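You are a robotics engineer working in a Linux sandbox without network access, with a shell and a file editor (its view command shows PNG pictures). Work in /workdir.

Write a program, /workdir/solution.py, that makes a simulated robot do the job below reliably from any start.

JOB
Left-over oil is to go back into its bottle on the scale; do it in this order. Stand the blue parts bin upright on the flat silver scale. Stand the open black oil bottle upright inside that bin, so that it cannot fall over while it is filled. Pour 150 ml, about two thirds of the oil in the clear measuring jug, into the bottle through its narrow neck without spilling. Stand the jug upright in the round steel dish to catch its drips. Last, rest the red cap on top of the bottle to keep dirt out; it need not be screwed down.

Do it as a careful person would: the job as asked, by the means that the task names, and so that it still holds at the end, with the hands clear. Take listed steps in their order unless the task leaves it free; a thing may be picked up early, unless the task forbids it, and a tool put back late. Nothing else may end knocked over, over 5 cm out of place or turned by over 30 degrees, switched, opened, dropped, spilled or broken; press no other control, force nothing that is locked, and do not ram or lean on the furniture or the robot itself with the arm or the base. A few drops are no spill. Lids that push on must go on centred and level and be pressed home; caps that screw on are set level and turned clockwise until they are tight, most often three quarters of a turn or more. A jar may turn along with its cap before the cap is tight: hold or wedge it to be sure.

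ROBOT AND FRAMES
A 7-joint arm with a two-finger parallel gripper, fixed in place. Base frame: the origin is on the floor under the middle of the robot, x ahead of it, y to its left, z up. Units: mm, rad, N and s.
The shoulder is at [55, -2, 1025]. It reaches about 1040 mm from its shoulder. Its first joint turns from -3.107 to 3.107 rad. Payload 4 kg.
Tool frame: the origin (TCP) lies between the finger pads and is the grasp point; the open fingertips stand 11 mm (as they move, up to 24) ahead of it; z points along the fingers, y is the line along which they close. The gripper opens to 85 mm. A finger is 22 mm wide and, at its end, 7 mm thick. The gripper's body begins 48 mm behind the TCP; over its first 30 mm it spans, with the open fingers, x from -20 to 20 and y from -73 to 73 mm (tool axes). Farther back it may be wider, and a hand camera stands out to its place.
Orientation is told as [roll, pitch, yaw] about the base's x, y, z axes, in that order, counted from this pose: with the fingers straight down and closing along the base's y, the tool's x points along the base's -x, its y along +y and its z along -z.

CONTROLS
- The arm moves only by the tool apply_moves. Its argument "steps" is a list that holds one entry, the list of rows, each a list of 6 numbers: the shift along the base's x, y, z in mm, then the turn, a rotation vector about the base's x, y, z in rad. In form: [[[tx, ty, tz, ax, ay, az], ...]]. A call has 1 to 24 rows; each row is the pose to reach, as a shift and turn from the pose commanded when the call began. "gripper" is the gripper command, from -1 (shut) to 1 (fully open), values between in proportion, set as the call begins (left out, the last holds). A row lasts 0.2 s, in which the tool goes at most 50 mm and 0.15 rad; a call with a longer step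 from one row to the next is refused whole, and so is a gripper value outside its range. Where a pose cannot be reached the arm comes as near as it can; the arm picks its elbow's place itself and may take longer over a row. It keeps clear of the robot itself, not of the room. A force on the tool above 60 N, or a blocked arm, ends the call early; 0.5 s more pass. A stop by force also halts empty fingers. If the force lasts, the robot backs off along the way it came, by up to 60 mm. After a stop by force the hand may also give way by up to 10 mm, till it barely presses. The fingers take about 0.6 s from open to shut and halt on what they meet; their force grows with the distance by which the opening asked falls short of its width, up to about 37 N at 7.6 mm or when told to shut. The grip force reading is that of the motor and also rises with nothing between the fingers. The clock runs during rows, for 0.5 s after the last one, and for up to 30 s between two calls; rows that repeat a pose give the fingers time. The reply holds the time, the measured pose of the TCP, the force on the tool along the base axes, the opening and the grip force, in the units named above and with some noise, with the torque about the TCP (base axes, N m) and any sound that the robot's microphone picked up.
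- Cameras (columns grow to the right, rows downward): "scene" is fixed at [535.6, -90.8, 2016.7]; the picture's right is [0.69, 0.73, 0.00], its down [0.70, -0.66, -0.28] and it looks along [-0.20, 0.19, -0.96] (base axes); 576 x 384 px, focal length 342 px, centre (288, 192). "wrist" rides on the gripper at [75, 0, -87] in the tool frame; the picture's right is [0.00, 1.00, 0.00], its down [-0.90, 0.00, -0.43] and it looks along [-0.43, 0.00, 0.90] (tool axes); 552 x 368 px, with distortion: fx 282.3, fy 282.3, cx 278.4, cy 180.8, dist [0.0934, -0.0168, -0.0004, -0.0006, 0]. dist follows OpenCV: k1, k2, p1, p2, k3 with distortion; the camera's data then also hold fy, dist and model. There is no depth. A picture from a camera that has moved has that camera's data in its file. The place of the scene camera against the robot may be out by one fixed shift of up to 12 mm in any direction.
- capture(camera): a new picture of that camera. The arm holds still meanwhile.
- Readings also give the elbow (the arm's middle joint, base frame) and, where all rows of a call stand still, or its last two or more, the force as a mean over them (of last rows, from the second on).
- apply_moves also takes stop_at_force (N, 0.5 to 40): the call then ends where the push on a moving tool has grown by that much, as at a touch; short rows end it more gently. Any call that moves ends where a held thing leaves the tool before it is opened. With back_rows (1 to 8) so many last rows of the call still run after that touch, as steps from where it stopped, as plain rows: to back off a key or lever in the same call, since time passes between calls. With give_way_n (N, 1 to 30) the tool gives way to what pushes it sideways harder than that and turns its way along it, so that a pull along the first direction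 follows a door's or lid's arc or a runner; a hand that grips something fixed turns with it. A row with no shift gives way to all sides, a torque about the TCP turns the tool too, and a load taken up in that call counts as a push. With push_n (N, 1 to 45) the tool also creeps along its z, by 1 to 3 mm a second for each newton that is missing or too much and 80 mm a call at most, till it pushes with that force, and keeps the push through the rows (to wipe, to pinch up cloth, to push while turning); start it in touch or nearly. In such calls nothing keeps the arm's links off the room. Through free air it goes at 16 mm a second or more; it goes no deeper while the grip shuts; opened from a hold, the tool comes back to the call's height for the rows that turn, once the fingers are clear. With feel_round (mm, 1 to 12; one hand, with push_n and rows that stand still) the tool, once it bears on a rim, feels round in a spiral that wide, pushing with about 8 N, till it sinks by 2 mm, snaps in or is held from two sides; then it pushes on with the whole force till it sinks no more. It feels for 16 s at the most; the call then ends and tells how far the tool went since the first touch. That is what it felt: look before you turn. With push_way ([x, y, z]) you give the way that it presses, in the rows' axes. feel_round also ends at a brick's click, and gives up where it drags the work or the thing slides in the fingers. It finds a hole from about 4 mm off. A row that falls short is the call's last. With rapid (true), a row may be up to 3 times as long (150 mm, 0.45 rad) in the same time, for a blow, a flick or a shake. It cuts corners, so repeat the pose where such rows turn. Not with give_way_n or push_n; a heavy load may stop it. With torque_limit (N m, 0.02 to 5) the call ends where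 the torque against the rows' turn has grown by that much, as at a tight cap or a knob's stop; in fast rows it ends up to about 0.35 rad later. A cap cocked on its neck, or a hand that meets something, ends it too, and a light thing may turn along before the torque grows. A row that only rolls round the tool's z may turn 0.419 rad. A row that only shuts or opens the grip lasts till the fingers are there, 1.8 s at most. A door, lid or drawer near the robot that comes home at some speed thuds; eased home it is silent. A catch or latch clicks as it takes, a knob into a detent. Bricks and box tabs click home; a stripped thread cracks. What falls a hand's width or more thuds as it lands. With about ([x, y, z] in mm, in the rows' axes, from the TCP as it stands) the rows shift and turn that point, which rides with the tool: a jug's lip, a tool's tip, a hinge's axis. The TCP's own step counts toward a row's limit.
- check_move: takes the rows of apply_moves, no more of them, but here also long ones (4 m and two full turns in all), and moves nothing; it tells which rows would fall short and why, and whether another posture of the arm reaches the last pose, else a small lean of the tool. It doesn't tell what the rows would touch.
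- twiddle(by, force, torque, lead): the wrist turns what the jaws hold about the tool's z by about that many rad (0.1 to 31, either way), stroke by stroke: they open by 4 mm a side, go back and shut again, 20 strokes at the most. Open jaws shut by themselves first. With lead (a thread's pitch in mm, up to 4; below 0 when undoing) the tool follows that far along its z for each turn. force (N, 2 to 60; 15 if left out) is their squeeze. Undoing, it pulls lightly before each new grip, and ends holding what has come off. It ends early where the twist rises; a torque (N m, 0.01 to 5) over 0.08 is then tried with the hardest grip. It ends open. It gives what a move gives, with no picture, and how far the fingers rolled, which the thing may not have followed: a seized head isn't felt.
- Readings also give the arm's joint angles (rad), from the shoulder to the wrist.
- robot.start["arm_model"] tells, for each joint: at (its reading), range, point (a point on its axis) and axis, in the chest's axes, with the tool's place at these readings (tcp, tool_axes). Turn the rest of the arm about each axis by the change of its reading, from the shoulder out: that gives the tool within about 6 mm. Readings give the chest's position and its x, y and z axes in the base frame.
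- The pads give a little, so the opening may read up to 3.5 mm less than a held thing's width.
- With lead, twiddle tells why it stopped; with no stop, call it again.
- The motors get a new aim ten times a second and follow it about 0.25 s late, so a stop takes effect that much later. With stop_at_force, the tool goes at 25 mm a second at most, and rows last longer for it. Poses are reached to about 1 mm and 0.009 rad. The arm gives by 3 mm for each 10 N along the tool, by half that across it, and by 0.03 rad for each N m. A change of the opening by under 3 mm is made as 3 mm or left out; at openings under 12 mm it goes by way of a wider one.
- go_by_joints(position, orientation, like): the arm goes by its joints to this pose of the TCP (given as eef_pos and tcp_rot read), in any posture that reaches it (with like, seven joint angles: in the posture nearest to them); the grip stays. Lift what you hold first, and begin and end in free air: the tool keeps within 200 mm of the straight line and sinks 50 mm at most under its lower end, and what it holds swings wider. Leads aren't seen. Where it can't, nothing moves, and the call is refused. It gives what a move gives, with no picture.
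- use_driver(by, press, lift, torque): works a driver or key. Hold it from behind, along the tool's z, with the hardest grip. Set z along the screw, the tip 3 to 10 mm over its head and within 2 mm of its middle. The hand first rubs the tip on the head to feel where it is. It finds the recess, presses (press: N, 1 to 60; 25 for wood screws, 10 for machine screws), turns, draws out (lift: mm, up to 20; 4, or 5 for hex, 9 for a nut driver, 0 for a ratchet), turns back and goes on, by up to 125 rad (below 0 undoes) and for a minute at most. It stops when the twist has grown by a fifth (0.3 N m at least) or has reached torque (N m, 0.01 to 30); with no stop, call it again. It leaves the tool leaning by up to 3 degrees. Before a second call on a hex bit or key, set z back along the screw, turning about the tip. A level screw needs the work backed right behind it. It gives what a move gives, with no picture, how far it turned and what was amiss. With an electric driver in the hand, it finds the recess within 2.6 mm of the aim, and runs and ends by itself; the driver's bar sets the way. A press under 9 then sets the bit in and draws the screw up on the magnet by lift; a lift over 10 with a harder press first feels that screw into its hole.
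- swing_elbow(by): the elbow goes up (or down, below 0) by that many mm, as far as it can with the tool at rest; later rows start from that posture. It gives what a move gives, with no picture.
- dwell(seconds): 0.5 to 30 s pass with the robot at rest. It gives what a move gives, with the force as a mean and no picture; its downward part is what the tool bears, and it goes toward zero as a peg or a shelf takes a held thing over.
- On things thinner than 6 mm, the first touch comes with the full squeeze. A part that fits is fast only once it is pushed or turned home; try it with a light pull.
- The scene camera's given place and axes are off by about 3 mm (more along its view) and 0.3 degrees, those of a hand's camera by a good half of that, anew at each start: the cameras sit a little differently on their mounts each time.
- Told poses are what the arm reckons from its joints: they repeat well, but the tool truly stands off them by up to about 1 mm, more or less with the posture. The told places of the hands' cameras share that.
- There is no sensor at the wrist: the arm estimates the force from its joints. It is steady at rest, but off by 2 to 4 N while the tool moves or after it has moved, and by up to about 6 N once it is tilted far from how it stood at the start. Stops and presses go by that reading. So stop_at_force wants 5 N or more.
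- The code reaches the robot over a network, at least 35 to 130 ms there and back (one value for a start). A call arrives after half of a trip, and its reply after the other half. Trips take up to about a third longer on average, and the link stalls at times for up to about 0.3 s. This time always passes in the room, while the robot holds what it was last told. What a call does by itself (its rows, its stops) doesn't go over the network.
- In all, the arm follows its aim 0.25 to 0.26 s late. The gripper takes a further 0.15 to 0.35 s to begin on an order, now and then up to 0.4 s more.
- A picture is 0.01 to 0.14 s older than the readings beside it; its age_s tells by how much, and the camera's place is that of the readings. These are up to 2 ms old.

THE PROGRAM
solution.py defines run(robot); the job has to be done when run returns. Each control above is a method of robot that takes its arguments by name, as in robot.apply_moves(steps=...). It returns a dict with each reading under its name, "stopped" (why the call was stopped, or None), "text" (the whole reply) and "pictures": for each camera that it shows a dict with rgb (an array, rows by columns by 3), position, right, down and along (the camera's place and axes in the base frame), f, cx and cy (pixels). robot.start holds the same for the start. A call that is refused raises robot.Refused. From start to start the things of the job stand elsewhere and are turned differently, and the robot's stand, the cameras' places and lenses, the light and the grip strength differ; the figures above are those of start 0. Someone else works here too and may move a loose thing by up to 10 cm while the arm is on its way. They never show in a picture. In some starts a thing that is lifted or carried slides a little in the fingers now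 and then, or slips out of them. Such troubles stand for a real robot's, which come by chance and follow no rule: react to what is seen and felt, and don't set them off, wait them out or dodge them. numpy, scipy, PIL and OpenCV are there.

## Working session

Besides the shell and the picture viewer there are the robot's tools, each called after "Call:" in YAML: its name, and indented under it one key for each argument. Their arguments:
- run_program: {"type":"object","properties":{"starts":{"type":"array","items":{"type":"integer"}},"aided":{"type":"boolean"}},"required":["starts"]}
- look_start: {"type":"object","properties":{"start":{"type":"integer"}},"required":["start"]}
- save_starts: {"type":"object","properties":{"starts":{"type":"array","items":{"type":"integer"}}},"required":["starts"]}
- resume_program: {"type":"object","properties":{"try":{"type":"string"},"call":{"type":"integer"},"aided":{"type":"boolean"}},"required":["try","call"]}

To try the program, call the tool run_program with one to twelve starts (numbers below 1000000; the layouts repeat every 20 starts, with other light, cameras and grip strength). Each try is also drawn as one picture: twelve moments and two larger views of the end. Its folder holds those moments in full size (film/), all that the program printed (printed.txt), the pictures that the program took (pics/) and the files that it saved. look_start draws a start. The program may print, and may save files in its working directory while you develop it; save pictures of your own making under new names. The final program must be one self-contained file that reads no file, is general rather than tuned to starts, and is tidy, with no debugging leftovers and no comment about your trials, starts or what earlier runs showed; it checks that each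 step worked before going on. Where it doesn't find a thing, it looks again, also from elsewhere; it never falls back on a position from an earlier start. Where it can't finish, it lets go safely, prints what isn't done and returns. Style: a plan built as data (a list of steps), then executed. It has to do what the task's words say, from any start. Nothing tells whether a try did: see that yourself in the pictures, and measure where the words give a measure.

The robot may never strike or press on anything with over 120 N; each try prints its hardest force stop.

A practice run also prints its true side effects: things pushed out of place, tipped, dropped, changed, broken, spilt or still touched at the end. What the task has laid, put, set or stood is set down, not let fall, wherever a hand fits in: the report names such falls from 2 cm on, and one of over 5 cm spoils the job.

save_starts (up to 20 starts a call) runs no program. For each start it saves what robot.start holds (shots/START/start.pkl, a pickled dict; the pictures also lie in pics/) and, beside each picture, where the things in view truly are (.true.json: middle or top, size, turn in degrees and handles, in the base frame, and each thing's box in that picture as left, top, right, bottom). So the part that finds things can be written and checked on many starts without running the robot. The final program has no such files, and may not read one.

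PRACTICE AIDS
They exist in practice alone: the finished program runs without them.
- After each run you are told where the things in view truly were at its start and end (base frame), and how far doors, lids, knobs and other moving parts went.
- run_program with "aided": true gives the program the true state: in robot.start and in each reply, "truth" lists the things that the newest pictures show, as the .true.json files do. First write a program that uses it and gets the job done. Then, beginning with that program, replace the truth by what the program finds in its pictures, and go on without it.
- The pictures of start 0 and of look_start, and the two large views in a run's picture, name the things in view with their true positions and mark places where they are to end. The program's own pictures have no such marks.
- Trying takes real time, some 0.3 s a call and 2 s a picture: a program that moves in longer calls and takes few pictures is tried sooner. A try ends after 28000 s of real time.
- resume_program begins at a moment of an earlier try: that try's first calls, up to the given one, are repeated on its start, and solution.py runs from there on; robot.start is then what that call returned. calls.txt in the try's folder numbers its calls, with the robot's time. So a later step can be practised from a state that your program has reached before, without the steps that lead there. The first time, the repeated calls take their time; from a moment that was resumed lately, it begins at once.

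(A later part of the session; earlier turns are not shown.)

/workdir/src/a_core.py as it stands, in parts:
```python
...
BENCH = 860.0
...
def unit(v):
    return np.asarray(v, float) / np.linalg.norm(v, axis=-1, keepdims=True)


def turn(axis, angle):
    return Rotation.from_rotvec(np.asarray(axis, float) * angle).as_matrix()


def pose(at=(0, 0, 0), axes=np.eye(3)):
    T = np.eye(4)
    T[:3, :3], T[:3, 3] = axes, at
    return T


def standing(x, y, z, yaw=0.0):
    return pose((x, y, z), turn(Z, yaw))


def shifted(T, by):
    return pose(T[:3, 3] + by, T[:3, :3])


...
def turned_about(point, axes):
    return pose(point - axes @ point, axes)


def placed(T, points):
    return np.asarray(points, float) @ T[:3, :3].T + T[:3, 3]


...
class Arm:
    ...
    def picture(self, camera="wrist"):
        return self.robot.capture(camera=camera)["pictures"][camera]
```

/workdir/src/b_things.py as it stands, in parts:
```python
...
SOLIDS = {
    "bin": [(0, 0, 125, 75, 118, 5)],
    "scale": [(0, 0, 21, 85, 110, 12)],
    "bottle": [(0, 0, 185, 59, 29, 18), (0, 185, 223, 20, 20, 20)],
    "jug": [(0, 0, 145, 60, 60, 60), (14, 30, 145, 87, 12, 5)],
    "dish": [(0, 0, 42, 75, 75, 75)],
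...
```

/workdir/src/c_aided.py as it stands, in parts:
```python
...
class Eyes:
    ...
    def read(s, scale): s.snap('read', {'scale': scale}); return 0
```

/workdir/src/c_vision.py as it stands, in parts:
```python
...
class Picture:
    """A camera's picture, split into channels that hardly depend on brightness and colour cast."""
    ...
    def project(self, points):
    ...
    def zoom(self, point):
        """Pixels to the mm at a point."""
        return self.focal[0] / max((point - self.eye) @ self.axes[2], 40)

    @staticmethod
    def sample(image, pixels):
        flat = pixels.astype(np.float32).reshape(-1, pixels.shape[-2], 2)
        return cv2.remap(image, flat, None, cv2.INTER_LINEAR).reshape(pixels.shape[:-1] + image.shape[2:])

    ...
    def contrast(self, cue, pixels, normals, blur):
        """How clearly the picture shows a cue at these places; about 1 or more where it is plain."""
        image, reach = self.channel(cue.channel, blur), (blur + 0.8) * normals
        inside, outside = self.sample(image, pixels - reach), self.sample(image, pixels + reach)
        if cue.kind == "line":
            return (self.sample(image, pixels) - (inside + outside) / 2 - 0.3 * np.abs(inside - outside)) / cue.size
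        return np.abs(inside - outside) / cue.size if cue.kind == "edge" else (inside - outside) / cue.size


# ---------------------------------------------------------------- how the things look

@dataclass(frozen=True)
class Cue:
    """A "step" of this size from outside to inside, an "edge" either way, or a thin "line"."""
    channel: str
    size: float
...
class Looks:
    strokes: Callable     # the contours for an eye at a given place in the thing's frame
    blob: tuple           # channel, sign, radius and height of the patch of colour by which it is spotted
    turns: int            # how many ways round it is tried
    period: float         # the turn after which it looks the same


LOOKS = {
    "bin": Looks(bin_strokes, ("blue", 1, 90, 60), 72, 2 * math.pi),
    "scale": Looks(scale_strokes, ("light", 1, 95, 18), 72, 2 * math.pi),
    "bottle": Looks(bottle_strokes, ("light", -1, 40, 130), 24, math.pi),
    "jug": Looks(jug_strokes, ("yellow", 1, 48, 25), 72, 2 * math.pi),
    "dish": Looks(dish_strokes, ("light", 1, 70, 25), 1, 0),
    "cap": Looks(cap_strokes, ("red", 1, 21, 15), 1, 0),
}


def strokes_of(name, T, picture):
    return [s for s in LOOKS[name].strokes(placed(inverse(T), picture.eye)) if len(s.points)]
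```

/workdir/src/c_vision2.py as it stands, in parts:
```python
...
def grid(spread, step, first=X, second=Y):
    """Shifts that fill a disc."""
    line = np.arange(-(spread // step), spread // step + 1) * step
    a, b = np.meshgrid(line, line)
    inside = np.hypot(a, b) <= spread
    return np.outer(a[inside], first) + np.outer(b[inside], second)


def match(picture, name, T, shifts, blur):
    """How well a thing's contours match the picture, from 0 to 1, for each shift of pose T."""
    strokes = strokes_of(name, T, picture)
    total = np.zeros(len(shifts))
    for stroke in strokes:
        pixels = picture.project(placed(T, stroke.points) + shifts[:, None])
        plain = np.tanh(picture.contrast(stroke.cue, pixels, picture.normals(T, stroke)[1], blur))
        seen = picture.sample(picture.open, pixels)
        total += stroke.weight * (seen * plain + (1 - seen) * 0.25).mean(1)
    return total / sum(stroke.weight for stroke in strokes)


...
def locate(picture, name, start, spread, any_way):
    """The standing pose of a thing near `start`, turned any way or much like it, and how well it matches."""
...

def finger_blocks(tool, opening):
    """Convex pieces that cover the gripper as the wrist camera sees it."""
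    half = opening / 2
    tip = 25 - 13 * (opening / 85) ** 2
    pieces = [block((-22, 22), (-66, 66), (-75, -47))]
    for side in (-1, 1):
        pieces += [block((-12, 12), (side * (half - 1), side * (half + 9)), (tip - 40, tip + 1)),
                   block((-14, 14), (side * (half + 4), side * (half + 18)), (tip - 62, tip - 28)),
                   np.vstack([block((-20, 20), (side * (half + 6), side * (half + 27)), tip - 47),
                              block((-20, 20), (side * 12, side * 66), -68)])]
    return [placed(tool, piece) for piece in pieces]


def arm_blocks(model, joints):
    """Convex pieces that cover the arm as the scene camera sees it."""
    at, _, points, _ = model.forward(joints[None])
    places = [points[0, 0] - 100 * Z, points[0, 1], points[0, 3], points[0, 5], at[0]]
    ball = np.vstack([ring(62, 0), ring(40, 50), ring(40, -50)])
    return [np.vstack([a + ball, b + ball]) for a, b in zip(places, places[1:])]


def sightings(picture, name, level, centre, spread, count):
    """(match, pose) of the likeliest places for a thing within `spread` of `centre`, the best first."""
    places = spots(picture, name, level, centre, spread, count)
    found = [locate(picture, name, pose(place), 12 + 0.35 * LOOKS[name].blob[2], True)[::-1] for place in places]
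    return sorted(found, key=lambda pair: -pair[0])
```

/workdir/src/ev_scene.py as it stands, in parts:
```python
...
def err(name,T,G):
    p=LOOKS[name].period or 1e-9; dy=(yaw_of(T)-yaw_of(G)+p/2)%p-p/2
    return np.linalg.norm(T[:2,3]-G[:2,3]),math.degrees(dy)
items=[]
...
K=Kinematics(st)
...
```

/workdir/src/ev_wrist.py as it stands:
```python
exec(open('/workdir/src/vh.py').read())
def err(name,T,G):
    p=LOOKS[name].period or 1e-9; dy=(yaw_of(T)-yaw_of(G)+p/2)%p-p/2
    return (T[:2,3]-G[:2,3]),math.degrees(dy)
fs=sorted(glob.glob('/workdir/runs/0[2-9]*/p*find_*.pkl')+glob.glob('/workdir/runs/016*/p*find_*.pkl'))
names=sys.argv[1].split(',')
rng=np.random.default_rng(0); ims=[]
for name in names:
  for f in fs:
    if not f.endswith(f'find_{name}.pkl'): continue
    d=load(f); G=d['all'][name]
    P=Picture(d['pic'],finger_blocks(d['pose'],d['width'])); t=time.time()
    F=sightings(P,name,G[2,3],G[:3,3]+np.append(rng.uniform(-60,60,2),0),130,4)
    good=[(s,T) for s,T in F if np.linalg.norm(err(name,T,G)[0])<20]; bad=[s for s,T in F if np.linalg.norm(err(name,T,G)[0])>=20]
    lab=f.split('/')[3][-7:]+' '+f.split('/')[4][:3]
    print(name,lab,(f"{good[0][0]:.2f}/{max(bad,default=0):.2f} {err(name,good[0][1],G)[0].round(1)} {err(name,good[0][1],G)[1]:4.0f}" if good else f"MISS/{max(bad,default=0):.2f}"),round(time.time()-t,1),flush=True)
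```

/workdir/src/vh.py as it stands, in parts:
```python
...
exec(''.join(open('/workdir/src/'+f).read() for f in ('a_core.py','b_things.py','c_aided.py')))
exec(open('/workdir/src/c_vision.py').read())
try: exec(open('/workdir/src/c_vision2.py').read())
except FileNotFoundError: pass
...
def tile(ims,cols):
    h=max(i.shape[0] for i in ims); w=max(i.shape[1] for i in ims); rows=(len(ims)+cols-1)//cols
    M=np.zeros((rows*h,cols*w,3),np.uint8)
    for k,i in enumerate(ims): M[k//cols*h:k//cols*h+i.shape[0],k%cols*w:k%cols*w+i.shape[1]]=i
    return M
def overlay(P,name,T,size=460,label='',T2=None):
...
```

View /tmp/v/a.png

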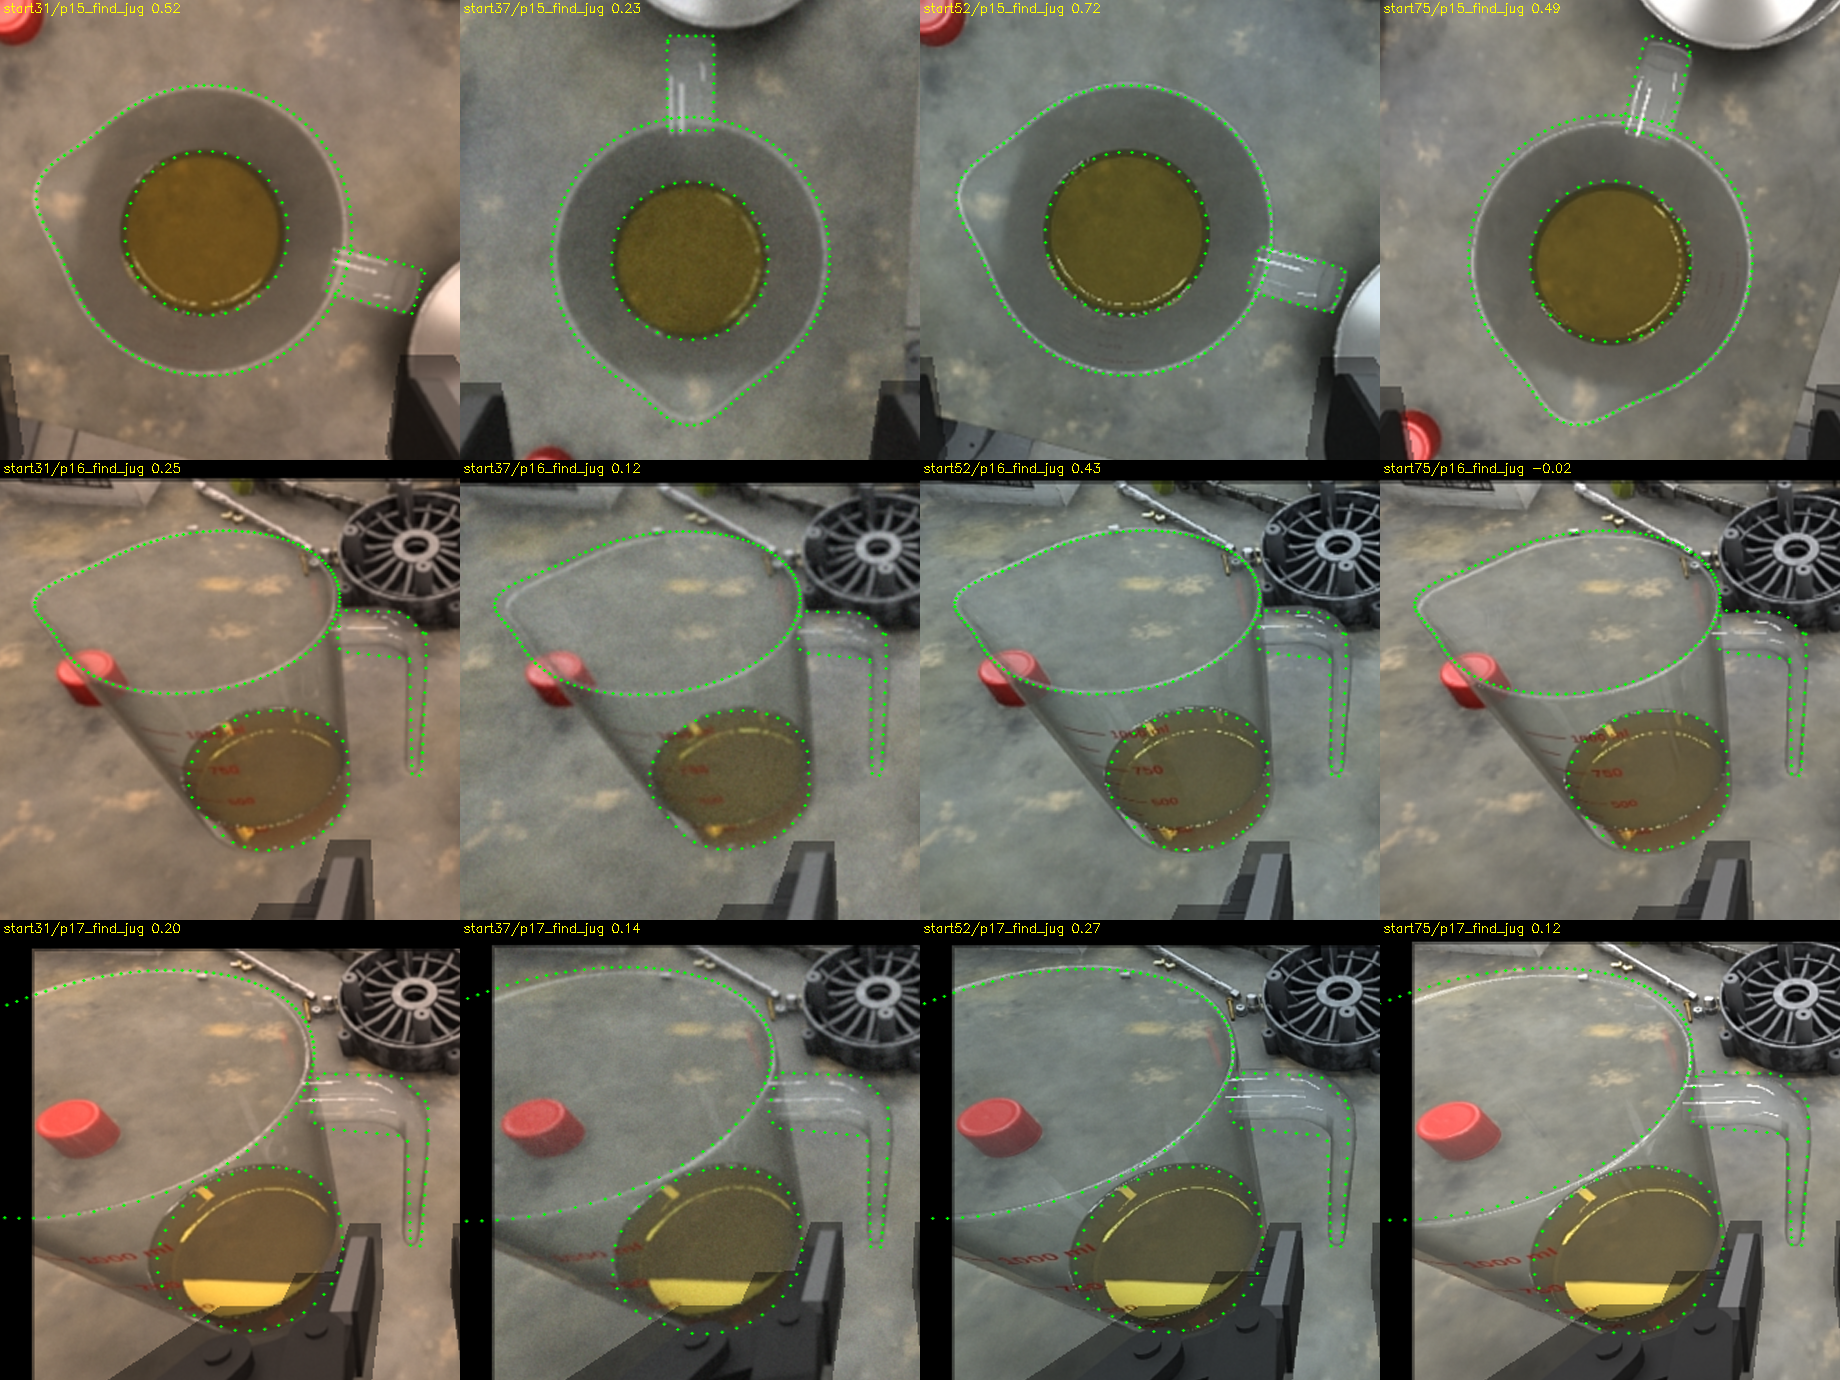

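```bash
cd /workdir/src && cat > x1.py <<'EOF'
exec(open('/workdir/src/ev_scene.py').read().split("if __name__")[0])
ims=[]
for name in ('bottle','cap','dish','jug'):
  rows=[[],[]]
  for lab,pic,q,tr in [items[i] for i in (0,2,4,7,9,13,16,21)]:
    P=Picture(pic,arm_blocks(K,q))
    F=sightings(P,name,BENCH,K.shoulder,950,12 if name in('bottle','dish') else 5)
    bad=[(s,T) for s,T in F if err(name,T,tr[name])[0]>=30]
    T,s=locate(P,name,tr[name],20,False)
    rows[0].append(overlay(P,name,T,220,f"{lab} true {s:.2f}"))
    rows[1].append(overlay(P,name,bad[0][1],220,f"{lab} false {bad[0][0]:.2f}"))
  ims+=rows[0]+rows[1]
cv2.imwrite('/tmp/v/a.png',tile(ims,8))
EOF
python3 x1.py
```

```text
(no output)
```

View /tmp/v/a.png

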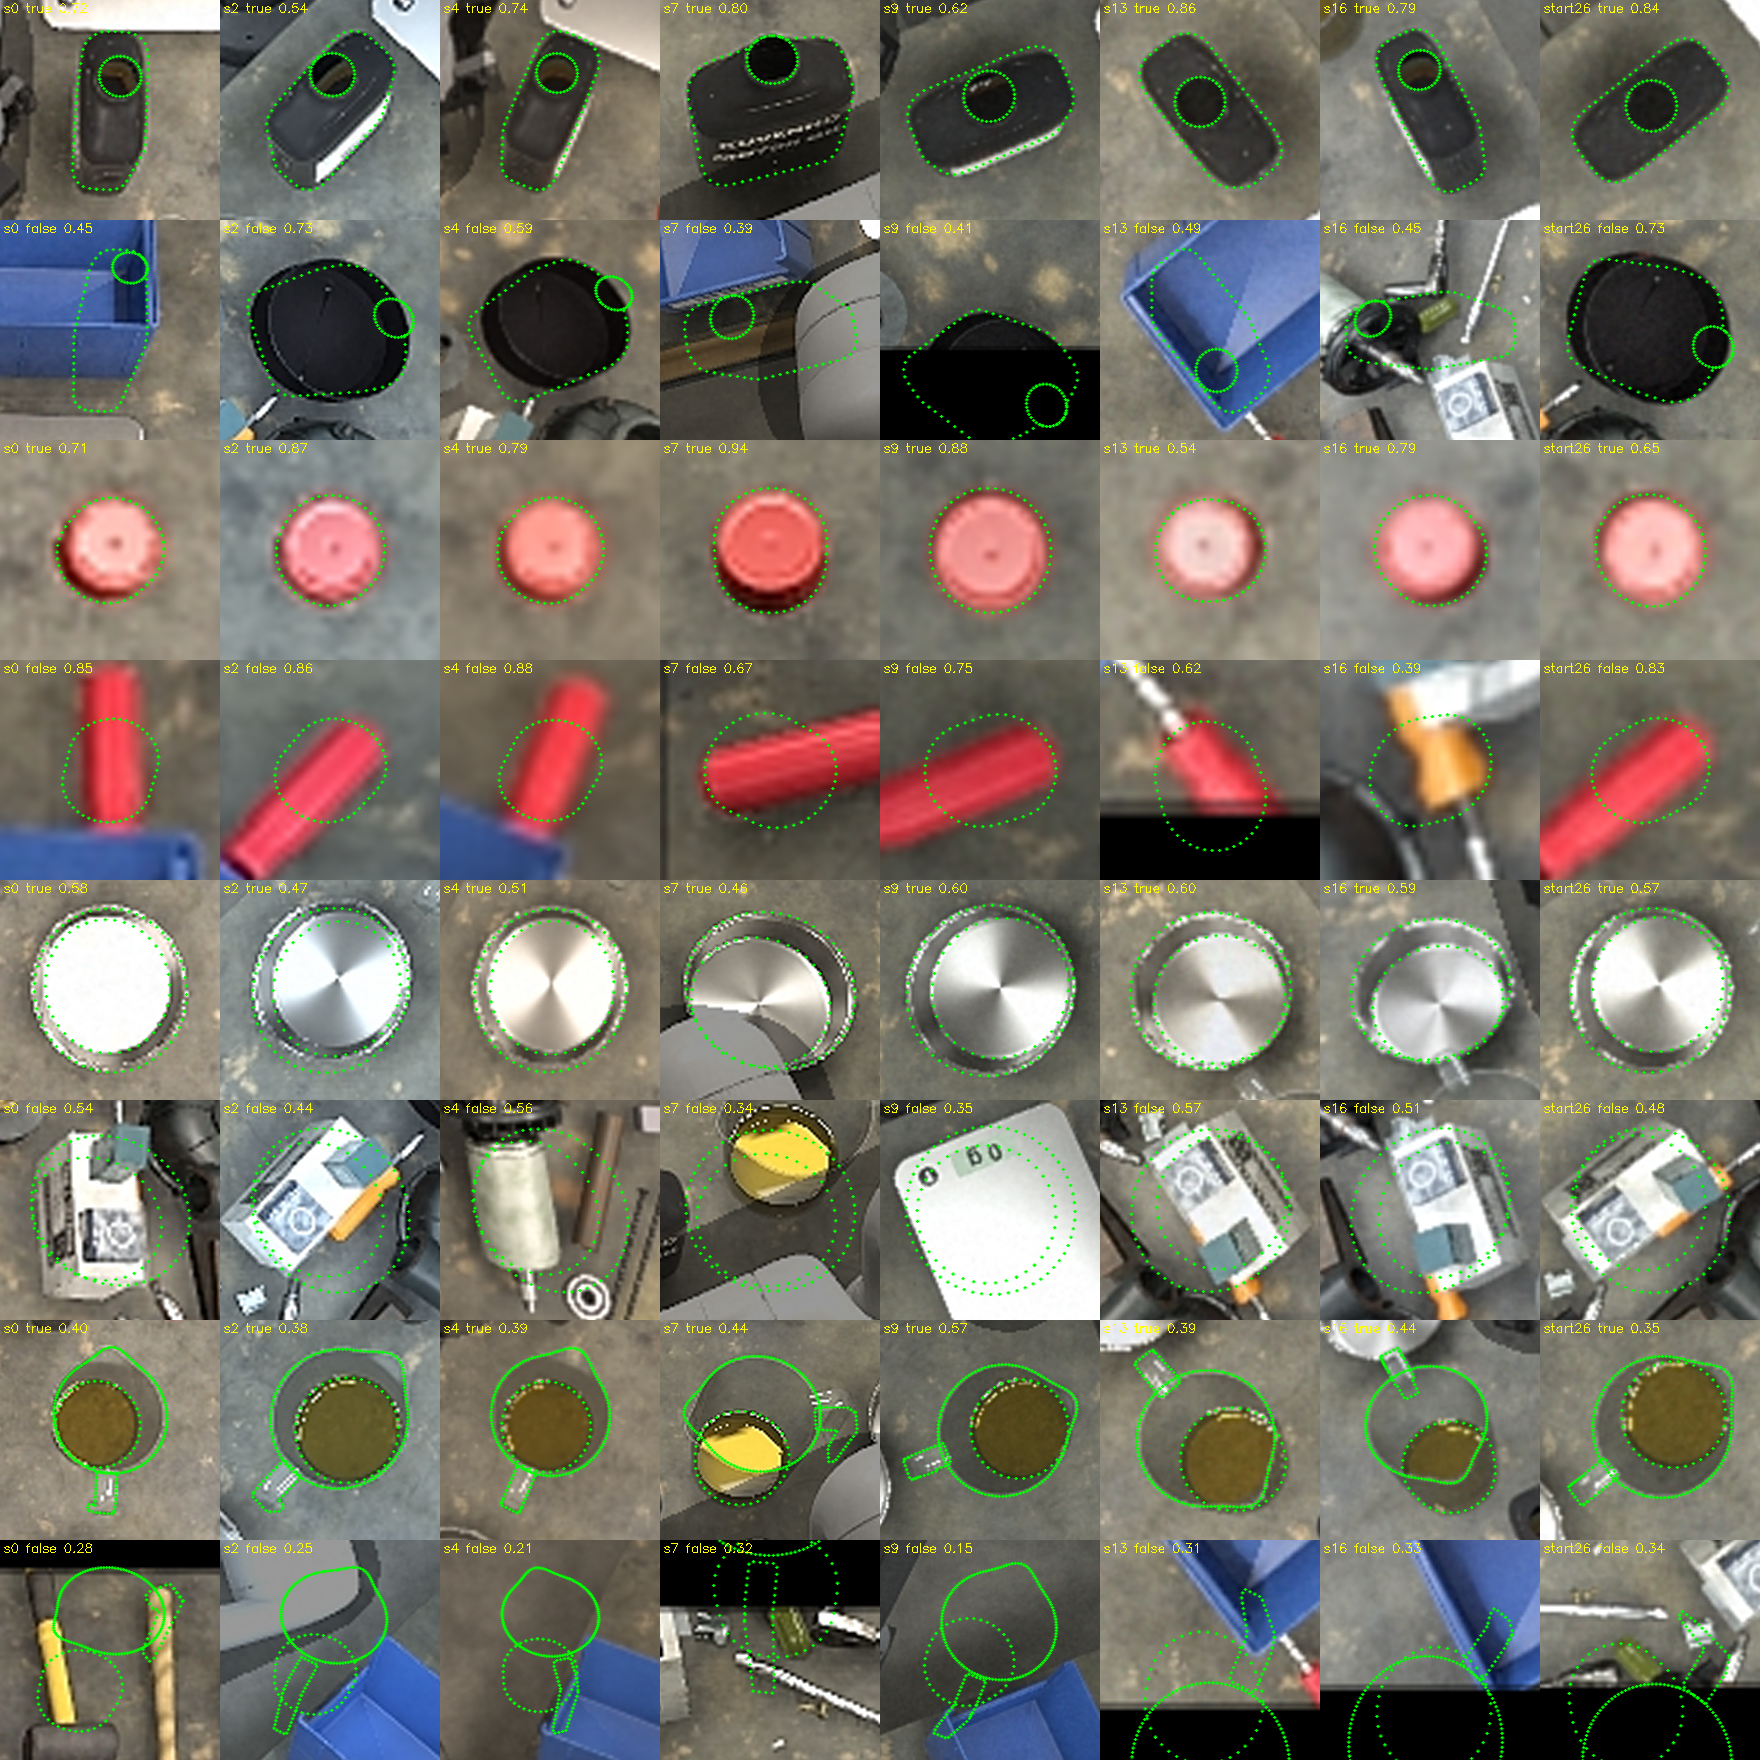

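```bash
cd /workdir/src && python3 - <<'EOF'
s=open('c_vision.py').read()
s=s.replace('''        return np.abs(inside - outside) / cue.size if cue.kind == "edge" else (inside - outside) / cue.size
''','''        return np.abs(inside - outside) / cue.size if cue.kind == "edge" else (inside - outside) / cue.size

    def sharpness(self, cue, pixels, normals, blur):
        """From 0 to 1, how far a cue is plain, peaks at these very places, and runs along the contour."""
        here, before, beyond = (np.maximum(self.contrast(cue, pixels + step * (blur + 2) * normals, normals, blur), 0)
                                for step in (0, -1, 1))
        askew = np.abs(self.contrast(cue, pixels, normals[:, ::-1] * (1, -1), blur))
        return np.tanh(1.5 * here) * np.clip(1.5 - (np.maximum(before, beyond) + 1.8 * askew) / (here + 1e-6), 0, 1)
''')
s=s.replace('''        return self.focal[0] / max((point - self.eye) @ self.axes[2], 40)
''','''        return self.focal[0] / max((point - self.eye) @ self.axes[2], 40)

    def grain(self, point, size=0.8):
        """The blur, in pixels, that suits details of a size in mm at a point."""
        return max(0.75, round(4 * size * self.zoom(point)) / 4)
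''')
s=s.replace('''    blob: tuple           # channel, sign, radius and height of the patch of colour by which it is spotted
    turns: int            # how many ways round it is tried
    period: float         # the turn after which it looks the same
''','''    patch: Cue            # the patch of colour by which it is spotted, with its radius and height
    radius: float
    height: float
    detail: float         # the size of what a first, coarse search has to make out
    period: float         # the turn after which it looks the same; 0 for a round thing
''')
a=s.index('LOOKS = {'); b=s.index('def strokes_of')
s=s[:a]+'''LOOKS = {
    "bin": Looks(bin_strokes, Cue("blue", 0.35), 100, 100, 4, 2 * math.pi),
    "scale": Looks(scale_strokes, Cue("light", 0.4), 95, 18, 4, 2 * math.pi),
    "bottle": Looks(bottle_strokes, Cue("light", -0.6), 40, 150, 2, math.pi),
    "jug": Looks(jug_strokes, Cue("yellow", 0.4), 48, 25, 1.2, 2 * math.pi),
    "dish": Looks(dish_strokes, Cue("light", 0.4), 70, 20, 2, 0),
    "cap": Looks(cap_strokes, Cue("red", 0.3), 21, 15, 2, 0),
}


'''+s[b:]
open('c_vision.py','w').write(s)

s=open('c_vision2.py').read()
a=s.index('def match'); b=s.index('def finger_blocks')
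new='''def likeness(picture, name, T, shifts, blur):
    """A rough measure of how well a thing's contours suit the picture, for each shift of pose T."""
    total = np.zeros(len(shifts))
    for stroke in strokes_of(name, T, picture):
        pixels = picture.project(placed(T, stroke.points) + shifts[:, None])
        plain = np.tanh(picture.contrast(stroke.cue, pixels, picture.normals(T, stroke)[1], blur))
        seen = picture.sample(picture.open, pixels)
        total += stroke.weight * (seen * plain + (1 - seen) * 0.15).mean(1)
    return total


def match(picture, name, T):
    """From 0 to 1, how much of a thing's contours shows exactly where pose T puts it."""
    shown = open_share = weight = 0.0
    for stroke in strokes_of(name, T, picture):
        pixels, normals = picture.normals(T, stroke)
        seen = picture.sample(picture.open, pixels)
        sharp = picture.sharpness(stroke.cue, pixels, normals, picture.grain(placed(T, stroke.points[0])))
        shown += stroke.weight * (seen * sharp).mean()
        open_share += stroke.weight * seen.mean()
        weight += stroke.weight
    return shown / max((open_share + weight / 2) / 1.5, 0.6 * weight)


def refine(picture, name, T, freedoms):
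    """Draws a thing's contours onto the edges near them. `freedoms` are small moves of the pose, of about 1 mm."""
    for reach in (4, 4, 3, 2, 2):
        rows, misses = [], []
        for stroke in strokes_of(name, T, picture):
            pixels, normals = picture.normals(T, stroke)
            blur = picture.grain(placed(T, stroke.points[0]))
            across = np.arange(-reach, reach + 0.1, 0.25)
            probes = pixels + max(1, blur) * across[:, None, None] * normals
            plain = picture.contrast(stroke.cue, probes, normals, blur) * (picture.sample(picture.open, probes).min(0) > 0.9)
            peak = (plain * np.exp(-0.5 * (across / reach) ** 2)[:, None]).argmax(0)
            near = np.maximum(plain - 0.6 * plain[peak, np.arange(len(peak))], 0) * (abs(across[:, None] - across[peak]) < 1.6)
            miss = across @ near / (near.sum(0) + 1e-9)
            weight = np.tanh(np.maximum(plain.max(0), 0)) * (1 if stroke.exact else 0.2) / (1 + (2 * miss / reach) ** 2)
            weight = np.sqrt(weight * stroke.weight / len(peak))
            rows.append(weight[:, None] * np.stack([((picture.project(placed(free(T, 1), stroke.points)) - pixels)
                                                     * normals).sum(1) for free in freedoms], 1))
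            misses.append(weight * miss * max(1, blur))
        J = np.vstack(rows)
        amounts = np.linalg.solve(J.T @ J + 1e-3 * np.eye(len(freedoms)), J.T @ np.concatenate(misses))
        for free, amount in zip(freedoms, amounts):
            T = free(T, amount)
    return T


def sliding(way):
    return lambda T, amount: shifted(T, amount * way)


def turning(axis, point=None):
    return lambda T, amount: turned_about(T[:3, 3] if point is None else point, turn(axis, amount / 70)) @ T


def settle(picture, name, T):
    """(match, pose) of a standing thing near T. Its distance is left a little free, as the camera's place is not exact."""
    sight = unit(placed(T, Z * SOLIDS[name][-1][2]) - picture.eye)
    fitted = refine(picture, name, T, [sliding(X), sliding(Y), sliding(sight / 2)] + [turning(Z)] * bool(LOOKS[name].period))
    sunk = (fitted[2, 3] - T[2, 3]) / sight[2]
    return match(picture, name, fitted) * (abs(sunk) < 5 + 0.02 * np.linalg.norm(T[:3, 3] - picture.eye)), shifted(fitted, -sunk * sight)


def locate(picture, name, start, spread, swing=math.pi):
    """(match, pose) of a standing thing within a distance and a turn of `start`."""
    looks = LOOKS[name]
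    top = placed(start, Z * SOLIDS[name][-1][2])
    blur = picture.grain(top, looks.detail)
    shifts = grid(spread, 1.5 * max(blur, 1) / picture.zoom(top))
    swing = min(swing, looks.period / 2)
    poses = [start @ standing(0, 0, 0, yaw) for yaw in np.linspace(-swing, swing, 1 + 2 * round(swing / 0.08))]
    scores = np.array([likeness(picture, name, T, shifts, blur) for T in poses])
    best = scores.max(1)
    peaks = sorted(np.flatnonzero(best == ndimage.maximum_filter(best, 5)), key=lambda i: -best[i])[:3]
    return max((settle(picture, name, shifted(poses[i], shifts[scores[i].argmax()])) for i in peaks), key=lambda pair: pair[0])


def spots(picture, name, centre, spread, count):
    """Places on the level of `centre` where a patch of a thing's colour and size shows, the plainest first."""
    looks = LOOKS[name]
    line = np.arange(-spread - 2 * looks.radius, spread + 2 * looks.radius, looks.radius / 5)
    places = centre + line[:, None, None] * X + line[:, None] * Y
    pixels = picture.project(places + looks.height * Z)
    seen, channel = picture.sample(picture.open, pixels), picture.channel(looks.patch.channel, 1.0)
    values = np.tanh((picture.sample(channel, pixels) - np.median(channel[picture.open > 0])) / looks.patch.size) * seen
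    inner, outer = (ndimage.gaussian_filter(values, size) / (ndimage.gaussian_filter(seen, size) + 1e-3) for size in (2.5, 7))
    patch = (inner - 0.8 * outer) * (ndimage.gaussian_filter(seen, 2.5) > 0.4)
    peaks = (patch == ndimage.maximum_filter(patch, 7)) & (patch > 0.05)
    peaks &= np.linalg.norm(places - centre, axis=-1) < spread
    return places[peaks][np.argsort(-patch[peaks])[:count]]


'''
s=s[:a]+new+s[b:]
a=s.index('def sightings')
s=s[:a]+'''def sightings(picture, name, centre, spread, count):
    """(match, pose) of the likeliest places for a thing within `spread` of `centre`, the best first."""
    found = [locate(picture, name, pose(place), 8 + 0.4 * LOOKS[name].radius)
             for place in spots(picture, name, centre, spread, count)]
    return sorted(found, key=lambda pair: -pair[0])
'''
open('c_vision2.py','w').write(s)
s=open('ev_wrist.py').read()
s=s.replace("sightings(P,name,G[2,3],G[:3,3]+","sightings(P,name,G[:3,3]+").replace("    good=[","    F.append(locate(P,name,G@standing(*rng.uniform(-8,8,2),0,rng.uniform(-.15,.15)),18,0.24)); loc=F[-1]; F=sorted(F[:-1],key=lambda p:-p[0])\n    good=[").replace("round(time.time()-t,1)","f'   local {loc[0]:.2f} {err(name,loc[1],G)[0].round(1)} {err(name,loc[1],G)[1]:4.1f}',round(time.time()-t,1)")
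open('ev_wrist.py','w').write(s)
s=open('ev_scene.py').read()
s=s.replace("sightings(P,name,BENCH,K.shoulder,950,","sightings(P,name,np.append(K.shoulder[:2],BENCH),950,")
open('ev_scene.py','w').write(s)
EOF
export OMP_NUM_THREADS=1; (python3 ev_wrist.py bin,scale,dish,cap > /tmp/v/e1.txt &  python3 ev_wrist.py bottle,jug > /tmp/v/e2.txt; wait); cat /tmp/v/e1.txt /tmp/v/e2.txt
```

```text
bin _start3 p03 0.69/0.00 [-1.4  0.2]    0    local 0.69 [-1.5  0.2]  0.1 0.3
bin _start3 p04 0.63/0.00 [2.4 1.1] -180    local 0.57 [-2.7 -4.2]  0.3 0.3
bin _start3 p08 0.67/0.00 [-2.4  2. ]    0    local 0.66 [-2.4  2. ]  0.1 0.3
bin _start3 p09 0.67/0.00 [-1.9  1.9]    0    local 0.67 [-1.9  1.9]  0.2 0.3
bin _start3 p14 MISS/0.33    local 0.52 [-1.6  2.7]  0.2 0.2
bin start21 p03 0.66/0.00 [-2.6 -1.6]    0    local 0.65 [-2.7 -1.6]  0.3 0.2
bin start21 p04 0.63/0.00 [ 7.8 10. ] -180    local 0.55 [-10.5  -8.3]  0.2 0.3
bin start21 p07 0.62/0.00 [-2.7 -0.7]   -0    local 0.61 [-2.7 -0.7] -0.2 0.2
bin start21 p09 MISS/0.33    local 0.40 [-2.8 -4. ]  0.4 0.3
bin start26 p03 0.63/0.00 [ 0.1 -0.1]   -0    local 0.64 [ 0.3 -0. ]  0.1 0.2
bin start26 p04 0.57/0.00 [-0.5 -1.1] -180    local 0.53 [-1.  -1.4]  0.1 0.2
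bin start26 p07 0.56/0.00 [0.2 0.5]   -0    local 0.56 [0.3 0.6] -0.3 0.2
bin start31 p03 0.74/0.00 [-1.4 -1. ]    0    local 0.74 [-1.5 -1. ]  0.1 0.2
bin start31 p04 0.64/0.00 [-1.   0.3]    0    local 0.63 [-1.   0.3]  0.1 0.2
bin start31 p07 0.61/0.00 [-1.5 -0.8]   -0    local 0.61 [-1.5 -0.7] -0.5 0.3
bin start37 p03 0.59/0.00 [ 0.4 -0.4]    0    local 0.59 [ 0.3 -0.5] -0.1 0.2
bin start37 p04 0.57/0.00 [14.1 -2.2] -180    local 0.53 [-11.6  -2.2]  0.1 0.2
bin start37 p07 0.61/0.00 [-0.6 -0.9]   -0    local 0.61 [-0.6 -1. ] -0.1 0.2
bin start52 p03 0.66/0.00 [-0.2  1.2]    0    local 0.66 [-0.2  1.1]  0.2 0.2
bin start52 p04 0.58/0.00 [2.  0.2] -180    local 0.57 [ 1.5 -0. ]  0.1 0.2
bin start52 p07 0.66/0.00 [-0.1  1.1]   -0    local 0.66 [-0.1  1.1] -0.3 0.2
bin start75 p03 0.66/0.00 [ 0.4 -2.1]   -0    local 0.66 [ 0.5 -2.1] -0.1 0.2
bin start75 p04 0.61/0.00 [ 0.3 -2.3]  180    local 0.58 [-0.8 -3.4] -0.1 0.3
bin start75 p07 0.68/0.00 [-1.5 -1.4]   -0    local 0.68 [-1.4 -1.4] -0.4 0.3
scale _start3 p02 0.88/0.00 [-0.4  1.6]    0    local 0.88 [-0.5  1.6]  0.0 0.2
scale _start3 p07 MISS/0.15    local 0.03 [-17.8  -1.8] -15.3 0.2
scale start21 p02 0.87/0.00 [-1.6 -2.6]    0    local 0.87 [-1.6 -2.6]  0.0 0.2
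scale start26 p02 0.85/0.00 [0.6 0.6]   -0    local 0.85 [0.6 0.6] -0.2 0.2
scale start31 p02 0.87/0.00 [-1. -0.]   -0    local 0.87 [-1.1  0. ] -0.1 0.2
scale start37 p02 0.83/0.00 [ 0.5 -1.2]   -0    local 0.83 [ 0.6 -1.2] -0.2 0.2
scale start52 p02 0.86/0.00 [0.4 1.3]   -0    local 0.86 [0.5 1.3] -0.1 0.2
scale start75 p02 0.88/0.00 [-0.5 -2.4]   -0    local 0.88 [-0.5 -2.3] -0.2 0.2
dish _start3 p17 0.77/0.00 [ 2.4 -0.4]    0    local 0.78 [ 2.5 -0.4]  0.0 0.0
dish _start3 p30 MISS/0.00    local 0.21 [3.4 5. ] -0.0 0.0
dish start31 p14 0.84/0.00 [-1.1  1.6]    0    local 0.83 [-1.2  1.6]  0.0 0.0
dish start37 p14 0.82/0.00 [ 0.9 -1.6]   -0    local 0.81 [ 0.9 -1.6] -0.0 0.0
dish start52 p14 0.79/0.00 [-0.4 -0.3]    0    local 0.79 [-0.4 -0.3] -0.0 0.0
dish start75 p14 0.79/0.00 [-1.4 -0.2]    0    local 0.80 [-1.4 -0.2]  0.0 0.0
cap _start3 p33 0.97/0.05 [-0.7  1.5]    0    local 0.97 [-0.7  1.5] -0.0 0.0
cap _start3 p34 0.96/0.01 [-0.8  0.8]    0    local 0.97 [-0.8  0.7]  0.0 0.0
cap _start3 p35 0.92/0.01 [-0.5  2. ]    0    local 0.92 [-0.4  2. ] -0.0 0.0
cap _start3 p39 0.98/0.07 [-1.2  1. ]    0    local 0.98 [-1.1  1. ] -0.0 0.0
cap start31 p28 0.96/0.02 [-1.5  2.6]    0    local 0.96 [-1.5  2.6]  0.0 0.0
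cap start31 p29 0.97/0.08 [-2.3  1.2]    0    local 0.97 [-2.2  1.2]  0.0 0.0
cap start31 p30 0.99/0.01 [-1.8  1.1]    0    local 0.98 [-1.8  1.1]  0.0 0.0
cap start31 p33 0.99/0.06 [-0.8  0. ]    0    local 0.99 [-0.8  0. ]  0.0 0.0
cap start37 p28 0.95/0.03 [ 0.2 -1.3]   -0    local 0.95 [ 0.1 -1.3] -0.0 0.0
cap start37 p29 0.95/0.02 [ 0.3 -1.1]   -0    local 0.95 [ 0.3 -1.1]  0.0 0.0
cap start37 p30 0.98/0.14 [ 0.8 -0.6]   -0    local 0.98 [ 0.8 -0.6]  0.0 0.0
cap start37 p33 0.97/0.05 [ 0.1 -0. ]   -0    local 0.98 [ 0.1 -0. ]  0.0 0.0
cap start52 p28 0.96/0.06 [0.9 0.3]    0    local 0.96 [0.9 0.3] -0.0 0.0
cap start52 p29 0.98/0.07 [0.9 0.5]    0    local 0.98 [0.9 0.5]  0.0 0.0
cap start52 p30 0.99/0.01 [1.1 0.1]    0    local 0.99 [1.2 0.1]  0.0 0.0
cap start52 p33 0.98/0.07 [1.7 1.3]   -0    local 0.98 [1.7 1.2]  0.0 0.0
cap start75 p28 0.97/0.05 [-1.1  0.2]    0    local 0.97 [-1.1  0.2] -0.0 0.0
cap start75 p29 0.98/0.01 [-1.1 -1.5]    0    local 0.98 [-1.1 -1.5]  0.0 0.0
cap start75 p30 0.98/0.05 [-0.9 -1.4]    0    local 0.98 [-0.9 -1.3]  0.0 0.0
cap start75 p33 0.98/0.07 [ 0.  -1.9]   -0    local 0.98 [ 0.  -1.8]  0.0 0.0
bottle _start3 p10 0.57/0.10 [1.1 2. ]    0    local 0.58 [1.1 2. ]  0.4 0.5
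bottle _start3 p11 0.65/0.07 [-0.3  1.6]    1    local 0.66 [-0.3  1.5]  0.8 0.3
bottle _start3 p15 0.48/0.04 [-1.2  1.2]    1    local 0.48 [-1.1  1.3]  0.5 0.3
bottle _start3 p18 0.42/0.00 [0.2 0.9]    0    local 0.42 [0.  0.9]  0.3 0.1
bottle _start3 p32 0.42/0.15 [-0.8  1.8]    0    local 0.43 [-0.9  1.6]  0.6 0.3
bottle _start3 p38 0.13/0.13 [-9.9  7.9]    5    local 0.15 [-8.1  5.6]  5.5 0.4
bottle start21 p08 0.61/0.09 [-2.  -0.8]    0    local 0.61 [-2.  -0.8]  0.4 0.2
bottle start26 p08 0.55/0.10 [0.5 1. ]    0    local 0.56 [0.5 1. ]  0.4 0.2
bottle start26 p09 0.55/0.10 [0.5 0.4]    0    local 0.53 [0.5 0.4]  0.1 0.2
bottle start26 p10 0.27/0.12 [-0.6 -0.2]    2    local 0.29 [-0.6 -0.2]  2.1 0.2
bottle start31 p08 0.59/0.11 [-0.6  0.9]    0    local 0.58 [-0.6  0.9]  0.2 0.2
bottle start31 p09 0.58/0.27 [-0.8  1.2]    0    local 0.58 [-0.9  1.2]  0.1 0.2
bottle start31 p12 0.37/0.22 [-1.8 -0.5]   -0    local 0.39 [-1.5 -0. ] -0.1 0.4
bottle start31 p27 0.41/0.00 [-1.1 -0.4]   -0    local 0.41 [-0.9 -0.2] -0.1 0.1
bottle start37 p08 0.55/0.00 [ 1.1 -0.7]    0    local 0.55 [ 1.1 -0.7]  0.1 0.1
bottle start37 p09 0.54/0.00 [ 1. -1.]   -0    local 0.53 [ 1. -1.] -0.1 0.1
bottle start37 p12 0.33/0.00 [ 0.7 -0.1]   -0    local 0.33 [ 0.6 -0.1] -0.0 0.1
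bottle start37 p27 0.37/0.00 [ 0.8 -0.4]   -0    local 0.26 [-1.6  0.1]  4.0 0.1
bottle start52 p08 0.61/0.12 [ 1.2 -0.8]    0    local 0.62 [ 1.3 -0.8]  0.3 0.4
bottle start52 p09 0.69/0.18 [1.2 0.1]    1    local 0.69 [1.2 0.1]  0.6 0.2
bottle start52 p12 0.42/0.00 [1.3 0.8]   -0    local 0.40 [0.5 0.5]  0.3 0.1
bottle start52 p27 0.38/0.00 [1.1 1.3]   -0    local 0.39 [1.1 1.2] -0.0 0.1
bottle start75 p08 0.63/0.07 [-1.1 -1.6]    0    local 0.63 [-1.1 -1.6]  0.1 0.2
bottle start75 p09 0.62/0.20 [-1.2 -1.1]    0    local 0.62 [-1.3 -1.1]  0.1 0.2
bottle start75 p12 0.46/0.15 [-0.5 -2.1]   -0    local 0.45 [-0.5 -2. ] -0.5 0.3
bottle start75 p27 0.40/0.00 [-0.4 -2. ]   -0    local 0.41 [-0.5 -2.2] -0.5 0.1
jug _start3 p19 0.74/0.00 [-0.4  1.9]   -0    local 0.75 [-0.4  1.9] -0.2 0.9
jug _start3 p20 0.43/0.00 [-0.7  0.2]    5    local 0.45 [-0.7  0.1]  6.6 0.9
jug _start3 p21 MISS/0.08    local 0.44 [ 0.6 -0.6] 10.3 1.0
jug _start3 p31 0.48/0.00 [2.5 1.2]   -0    local 0.48 [2.5 1.3] -0.3 0.9
jug start31 p15 0.73/0.00 [-1.3  1. ]   -0    local 0.73 [-1.3  1. ] -0.3 1.0
jug start31 p16 0.43/0.00 [-1.3  1. ]    0    local 0.43 [-1.5  1.2]  3.1 0.9
jug start31 p17 MISS/0.07    local 0.40 [-1.7  0.5]  6.0 1.0
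jug start31 p26 MISS/0.00    local 0.49 [-1.4  1.4] -0.7 0.1
jug start37 p15 0.62/0.03 [ 0.2 -0.1]   -1    local 0.54 [0.2 0. ] -4.5 2.0
jug start37 p16 0.41/0.00 [-2.  -2.3]    7    local 0.39 [-2.  -2.3]  6.3 0.9
jug start37 p17 MISS/0.07    local 0.38 [-1.6 -3.8] 16.1 1.3
jug start37 p26 0.40/0.00 [ 1.2 -0.7]    2    local 0.41 [ 1.2 -0.9]  1.0 0.8
jug start52 p15 0.74/0.00 [0.8 0.3]   -0    local 0.74 [0.8 0.3] -0.2 0.8
jug start52 p16 0.46/0.00 [0.7 1. ]   -0    local 0.46 [0.7 1. ]  0.0 0.9
jug start52 p17 0.11/0.00 [ -4.8 -11.3]   18    local 0.44 [-0.  1.]  6.1 0.9
jug start52 p26 0.55/0.00 [-0.7 -0.2]   -0    local 0.54 [-0.7 -0.2] -0.2 0.9
jug start75 p15 0.77/0.00 [-1.5  0.5]   -1    local 0.68 [-1.6  0.5] -3.1 0.8
jug start75 p16 0.42/0.00 [-2.4 -3. ]    6    local 0.43 [-2.6 -2.9]  6.4 0.9
jug start75 p17 MISS/0.07    local 0.38 [-0.8 -4.3] 15.2 1.0
jug start75 p26 0.48/0.00 [-1.2  0.4]    0    local 0.48 [-1.3  0.4] -0.0 0.9
```

```bash
cd /workdir/src; export OMP_NUM_THREADS=1; (python3 ev_scene.py 0 > /tmp/v/e1.txt &  python3 ev_scene.py 1 > /tmp/v/e2.txt; wait); cat /tmp/v/e1.txt /tmp/v/e2.txt
```

```text
s0       bin 0.84/0.08  9    0| sca 0.77/0.29 11    0| bot 0.48/0.32 13   -2| jug 0.44/0.13 16  136| dis 0.45/0.19 14    0| cap 0.77/0.25 13    0| 4.6
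s2       bin 0.84/0.15 13    0| sca 0.84/0.29 13   -0| bot 0.55/0.19 13   -0| jug 0.46/0.12 13   -1| dis 0.21/0.17 12    0| cap 0.94/0.10 13    0| 4.6
s4       bin 0.83/0.11 10    1| sca 0.73/0.32  8    0| bot 0.46/0.24  8    2| jug 0.35/0.13 10 -127| dis 0.30/0.19 11    0| cap 0.90/0.22 11    0| 4.3
s6       bin 0.65/0.10  3    0| sca 0.90/0.14  3   -0| bot 0.54/0.41  3   -5| jug 0.45/0.11  3   -0| dis 0.61/0.12  3    0| cap 0.96/0.14  3    0| 5.2
s8       bin 0.79/0.12  6    0| sca 0.89/0.35  7   -0| bot 0.66/0.43  5   -1| jug 0.43/0.15  6  -50| dis 0.34/0.16 10    0| cap 0.92/0.13  5    0| 4.3
s10      bin 0.81/0.09 17    1| sca 0.88/0.30 14    0| bot 0.59/0.41 14   -2| jug 0.44/0.10 15    0| dis 0.45/0.20 13    0| cap 0.84/0.14 16    0| 4.4
s12      bin 0.63/0.20  6    0| sca 0.91/0.21  8   -0| bot 0.50/0.39  8   -4| jug 0.42/0.12  9   -0| dis 0.55/0.25 12    0| cap 0.91/0.24  9    0| 5.2
s14      bin 0.66/0.07  2  180| sca 0.92/0.21  7   -0| bot 0.52/0.38  9   -2| jug 0.36/0.10  8   -1| dis 0.55/0.11 10    0| cap 0.95/0.19  8    0| 5.3
s16      bin 0.72/0.09  2  180| sca 0.87/0.19  7   -0| bot 0.25/0.31 18    3! jug 0.36/0.16  8   -0| dis 0.51/0.14 12    0| cap 0.88/0.27  8    0| 5.0
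s18      bin 0.75/0.16 15    0| sca 0.82/0.27 13   -0| bot 0.75/0.26 13   -0| jug 0.30/0.12 10    2| dis 0.46/0.13 12    0| cap 0.56/0.14 12    0| 4.8
start21  bin 0.84/0.16  6    0| sca 0.76/0.16  2   -0| bot 0.53/0.36  4   -3| jug 0.24/0.10  2   -3| dis 0.48/0.19  1    0| cap 0.93/0.19  4    0| 4.6
start31  bin 0.71/0.09  4    0| sca 0.93/0.12  4   -0| bot 0.53/0.44  3   -2| jug 0.41/0.10  4   -0| dis 0.54/0.08  4    0| cap 0.96/0.11  4    0| 5.3
start52  bin 0.83/0.11  6    0| sca 0.85/0.28  4   -0| bot 0.63/0.26  4   -1| jug 0.26/0.13  2   11| dis 0.37/0.19  4    0| cap 0.78/0.19  4    0| 4.5
s1       bin 0.73/0.07 11   -0| sca 0.81/0.26 12   -0| bot MISS/0.27        | jug 0.43/0.12 13    0| dis 0.50/0.21 13    0| cap 0.86/0.15 13    0| 4.8
s3       bin 0.69/0.12  8    0| sca 0.92/0.20  8   -0| bot 0.66/0.23  6    1| jug 0.37/0.10  7   -0| dis 0.54/0.13  6    0| cap 0.92/0.14  8    0| 5.2
s5       bin 0.76/0.23 17   -0| sca 0.87/0.26 17   -0| bot 0.54/0.24 14    1| jug 0.35/0.07 15   -0| dis 0.62/0.08 17    0| cap 0.88/0.13 17    0| 5.3
s7       bin 0.71/0.18  6    0| sca MISS/0.43        | bot 0.71/0.28  8   -0| jug 0.36/0.11 10   -7| dis 0.49/0.09 13    0| cap 0.87/0.17  7    0| 5.3
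s9       bin 0.72/0.08  7   -0| sca 0.92/0.10  8   -0| bot 0.46/0.36 10    0| jug 0.50/0.09  9   -0| dis 0.56/0.07 10    0| cap 0.97/0.10  9    0| 5.8
s11      bin 0.79/0.16 14    0| sca 0.84/0.28 14   -0| bot 0.54/0.37 14   -0| jug 0.34/0.09 17    1| dis 0.47/0.18 12    0| cap 0.51/0.11 14    0| 4.5
s13      bin 0.72/0.17  4   -0| sca 0.83/0.25  5   -0| bot 0.72/0.24  5   -1| jug 0.30/0.13  6   95| dis 0.57/0.18  7    0| cap 0.62/0.21  5    0| 4.8
s15      bin 0.73/0.06  7   -0| sca 0.84/0.25 10    0| bot MISS/0.31        | jug 0.36/0.16 12    4| dis 0.45/0.15 14    0| cap 0.92/0.39 12    0| 4.5
s17      bin 0.78/0.09 17   -0| sca 0.67/0.27 13   -0| bot 0.57/0.26 14    0| jug 0.40/0.09 12    1| dis 0.46/0.12  9    0| cap 0.71/0.21 12   -0| 4.6
s19      bin 0.73/0.07  6    0| sca 0.85/0.13  7   -0| bot 0.84/0.42  8    0| jug 0.43/0.07  9   -0| dis 0.62/0.11 10    0| cap 0.78/0.12  9    0| 5.9
start26  bin 0.72/0.14  8   -0| sca 0.90/0.32  7   -1| bot 0.76/0.53  6   -1| jug 0.34/0.09  7   -1| dis 0.46/0.13  6    0| cap 0.75/0.14  8    0| 5.0
start37  bin 0.61/0.06  8    0| sca 0.92/0.20  6   -0| bot 0.83/0.36  6   -0| jug 0.36/0.09  6    0| dis 0.55/0.09  4    0| cap 0.92/0.22  6   -0| 5.0
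start75  bin 0.73/0.15  8    0| sca 0.89/0.26  8   -0| bot 0.62/0.22  8    1| jug 0.36/0.13  6   -1| dis 0.43/0.14  7    0| cap 0.93/0.18  6    0| 4.7
```

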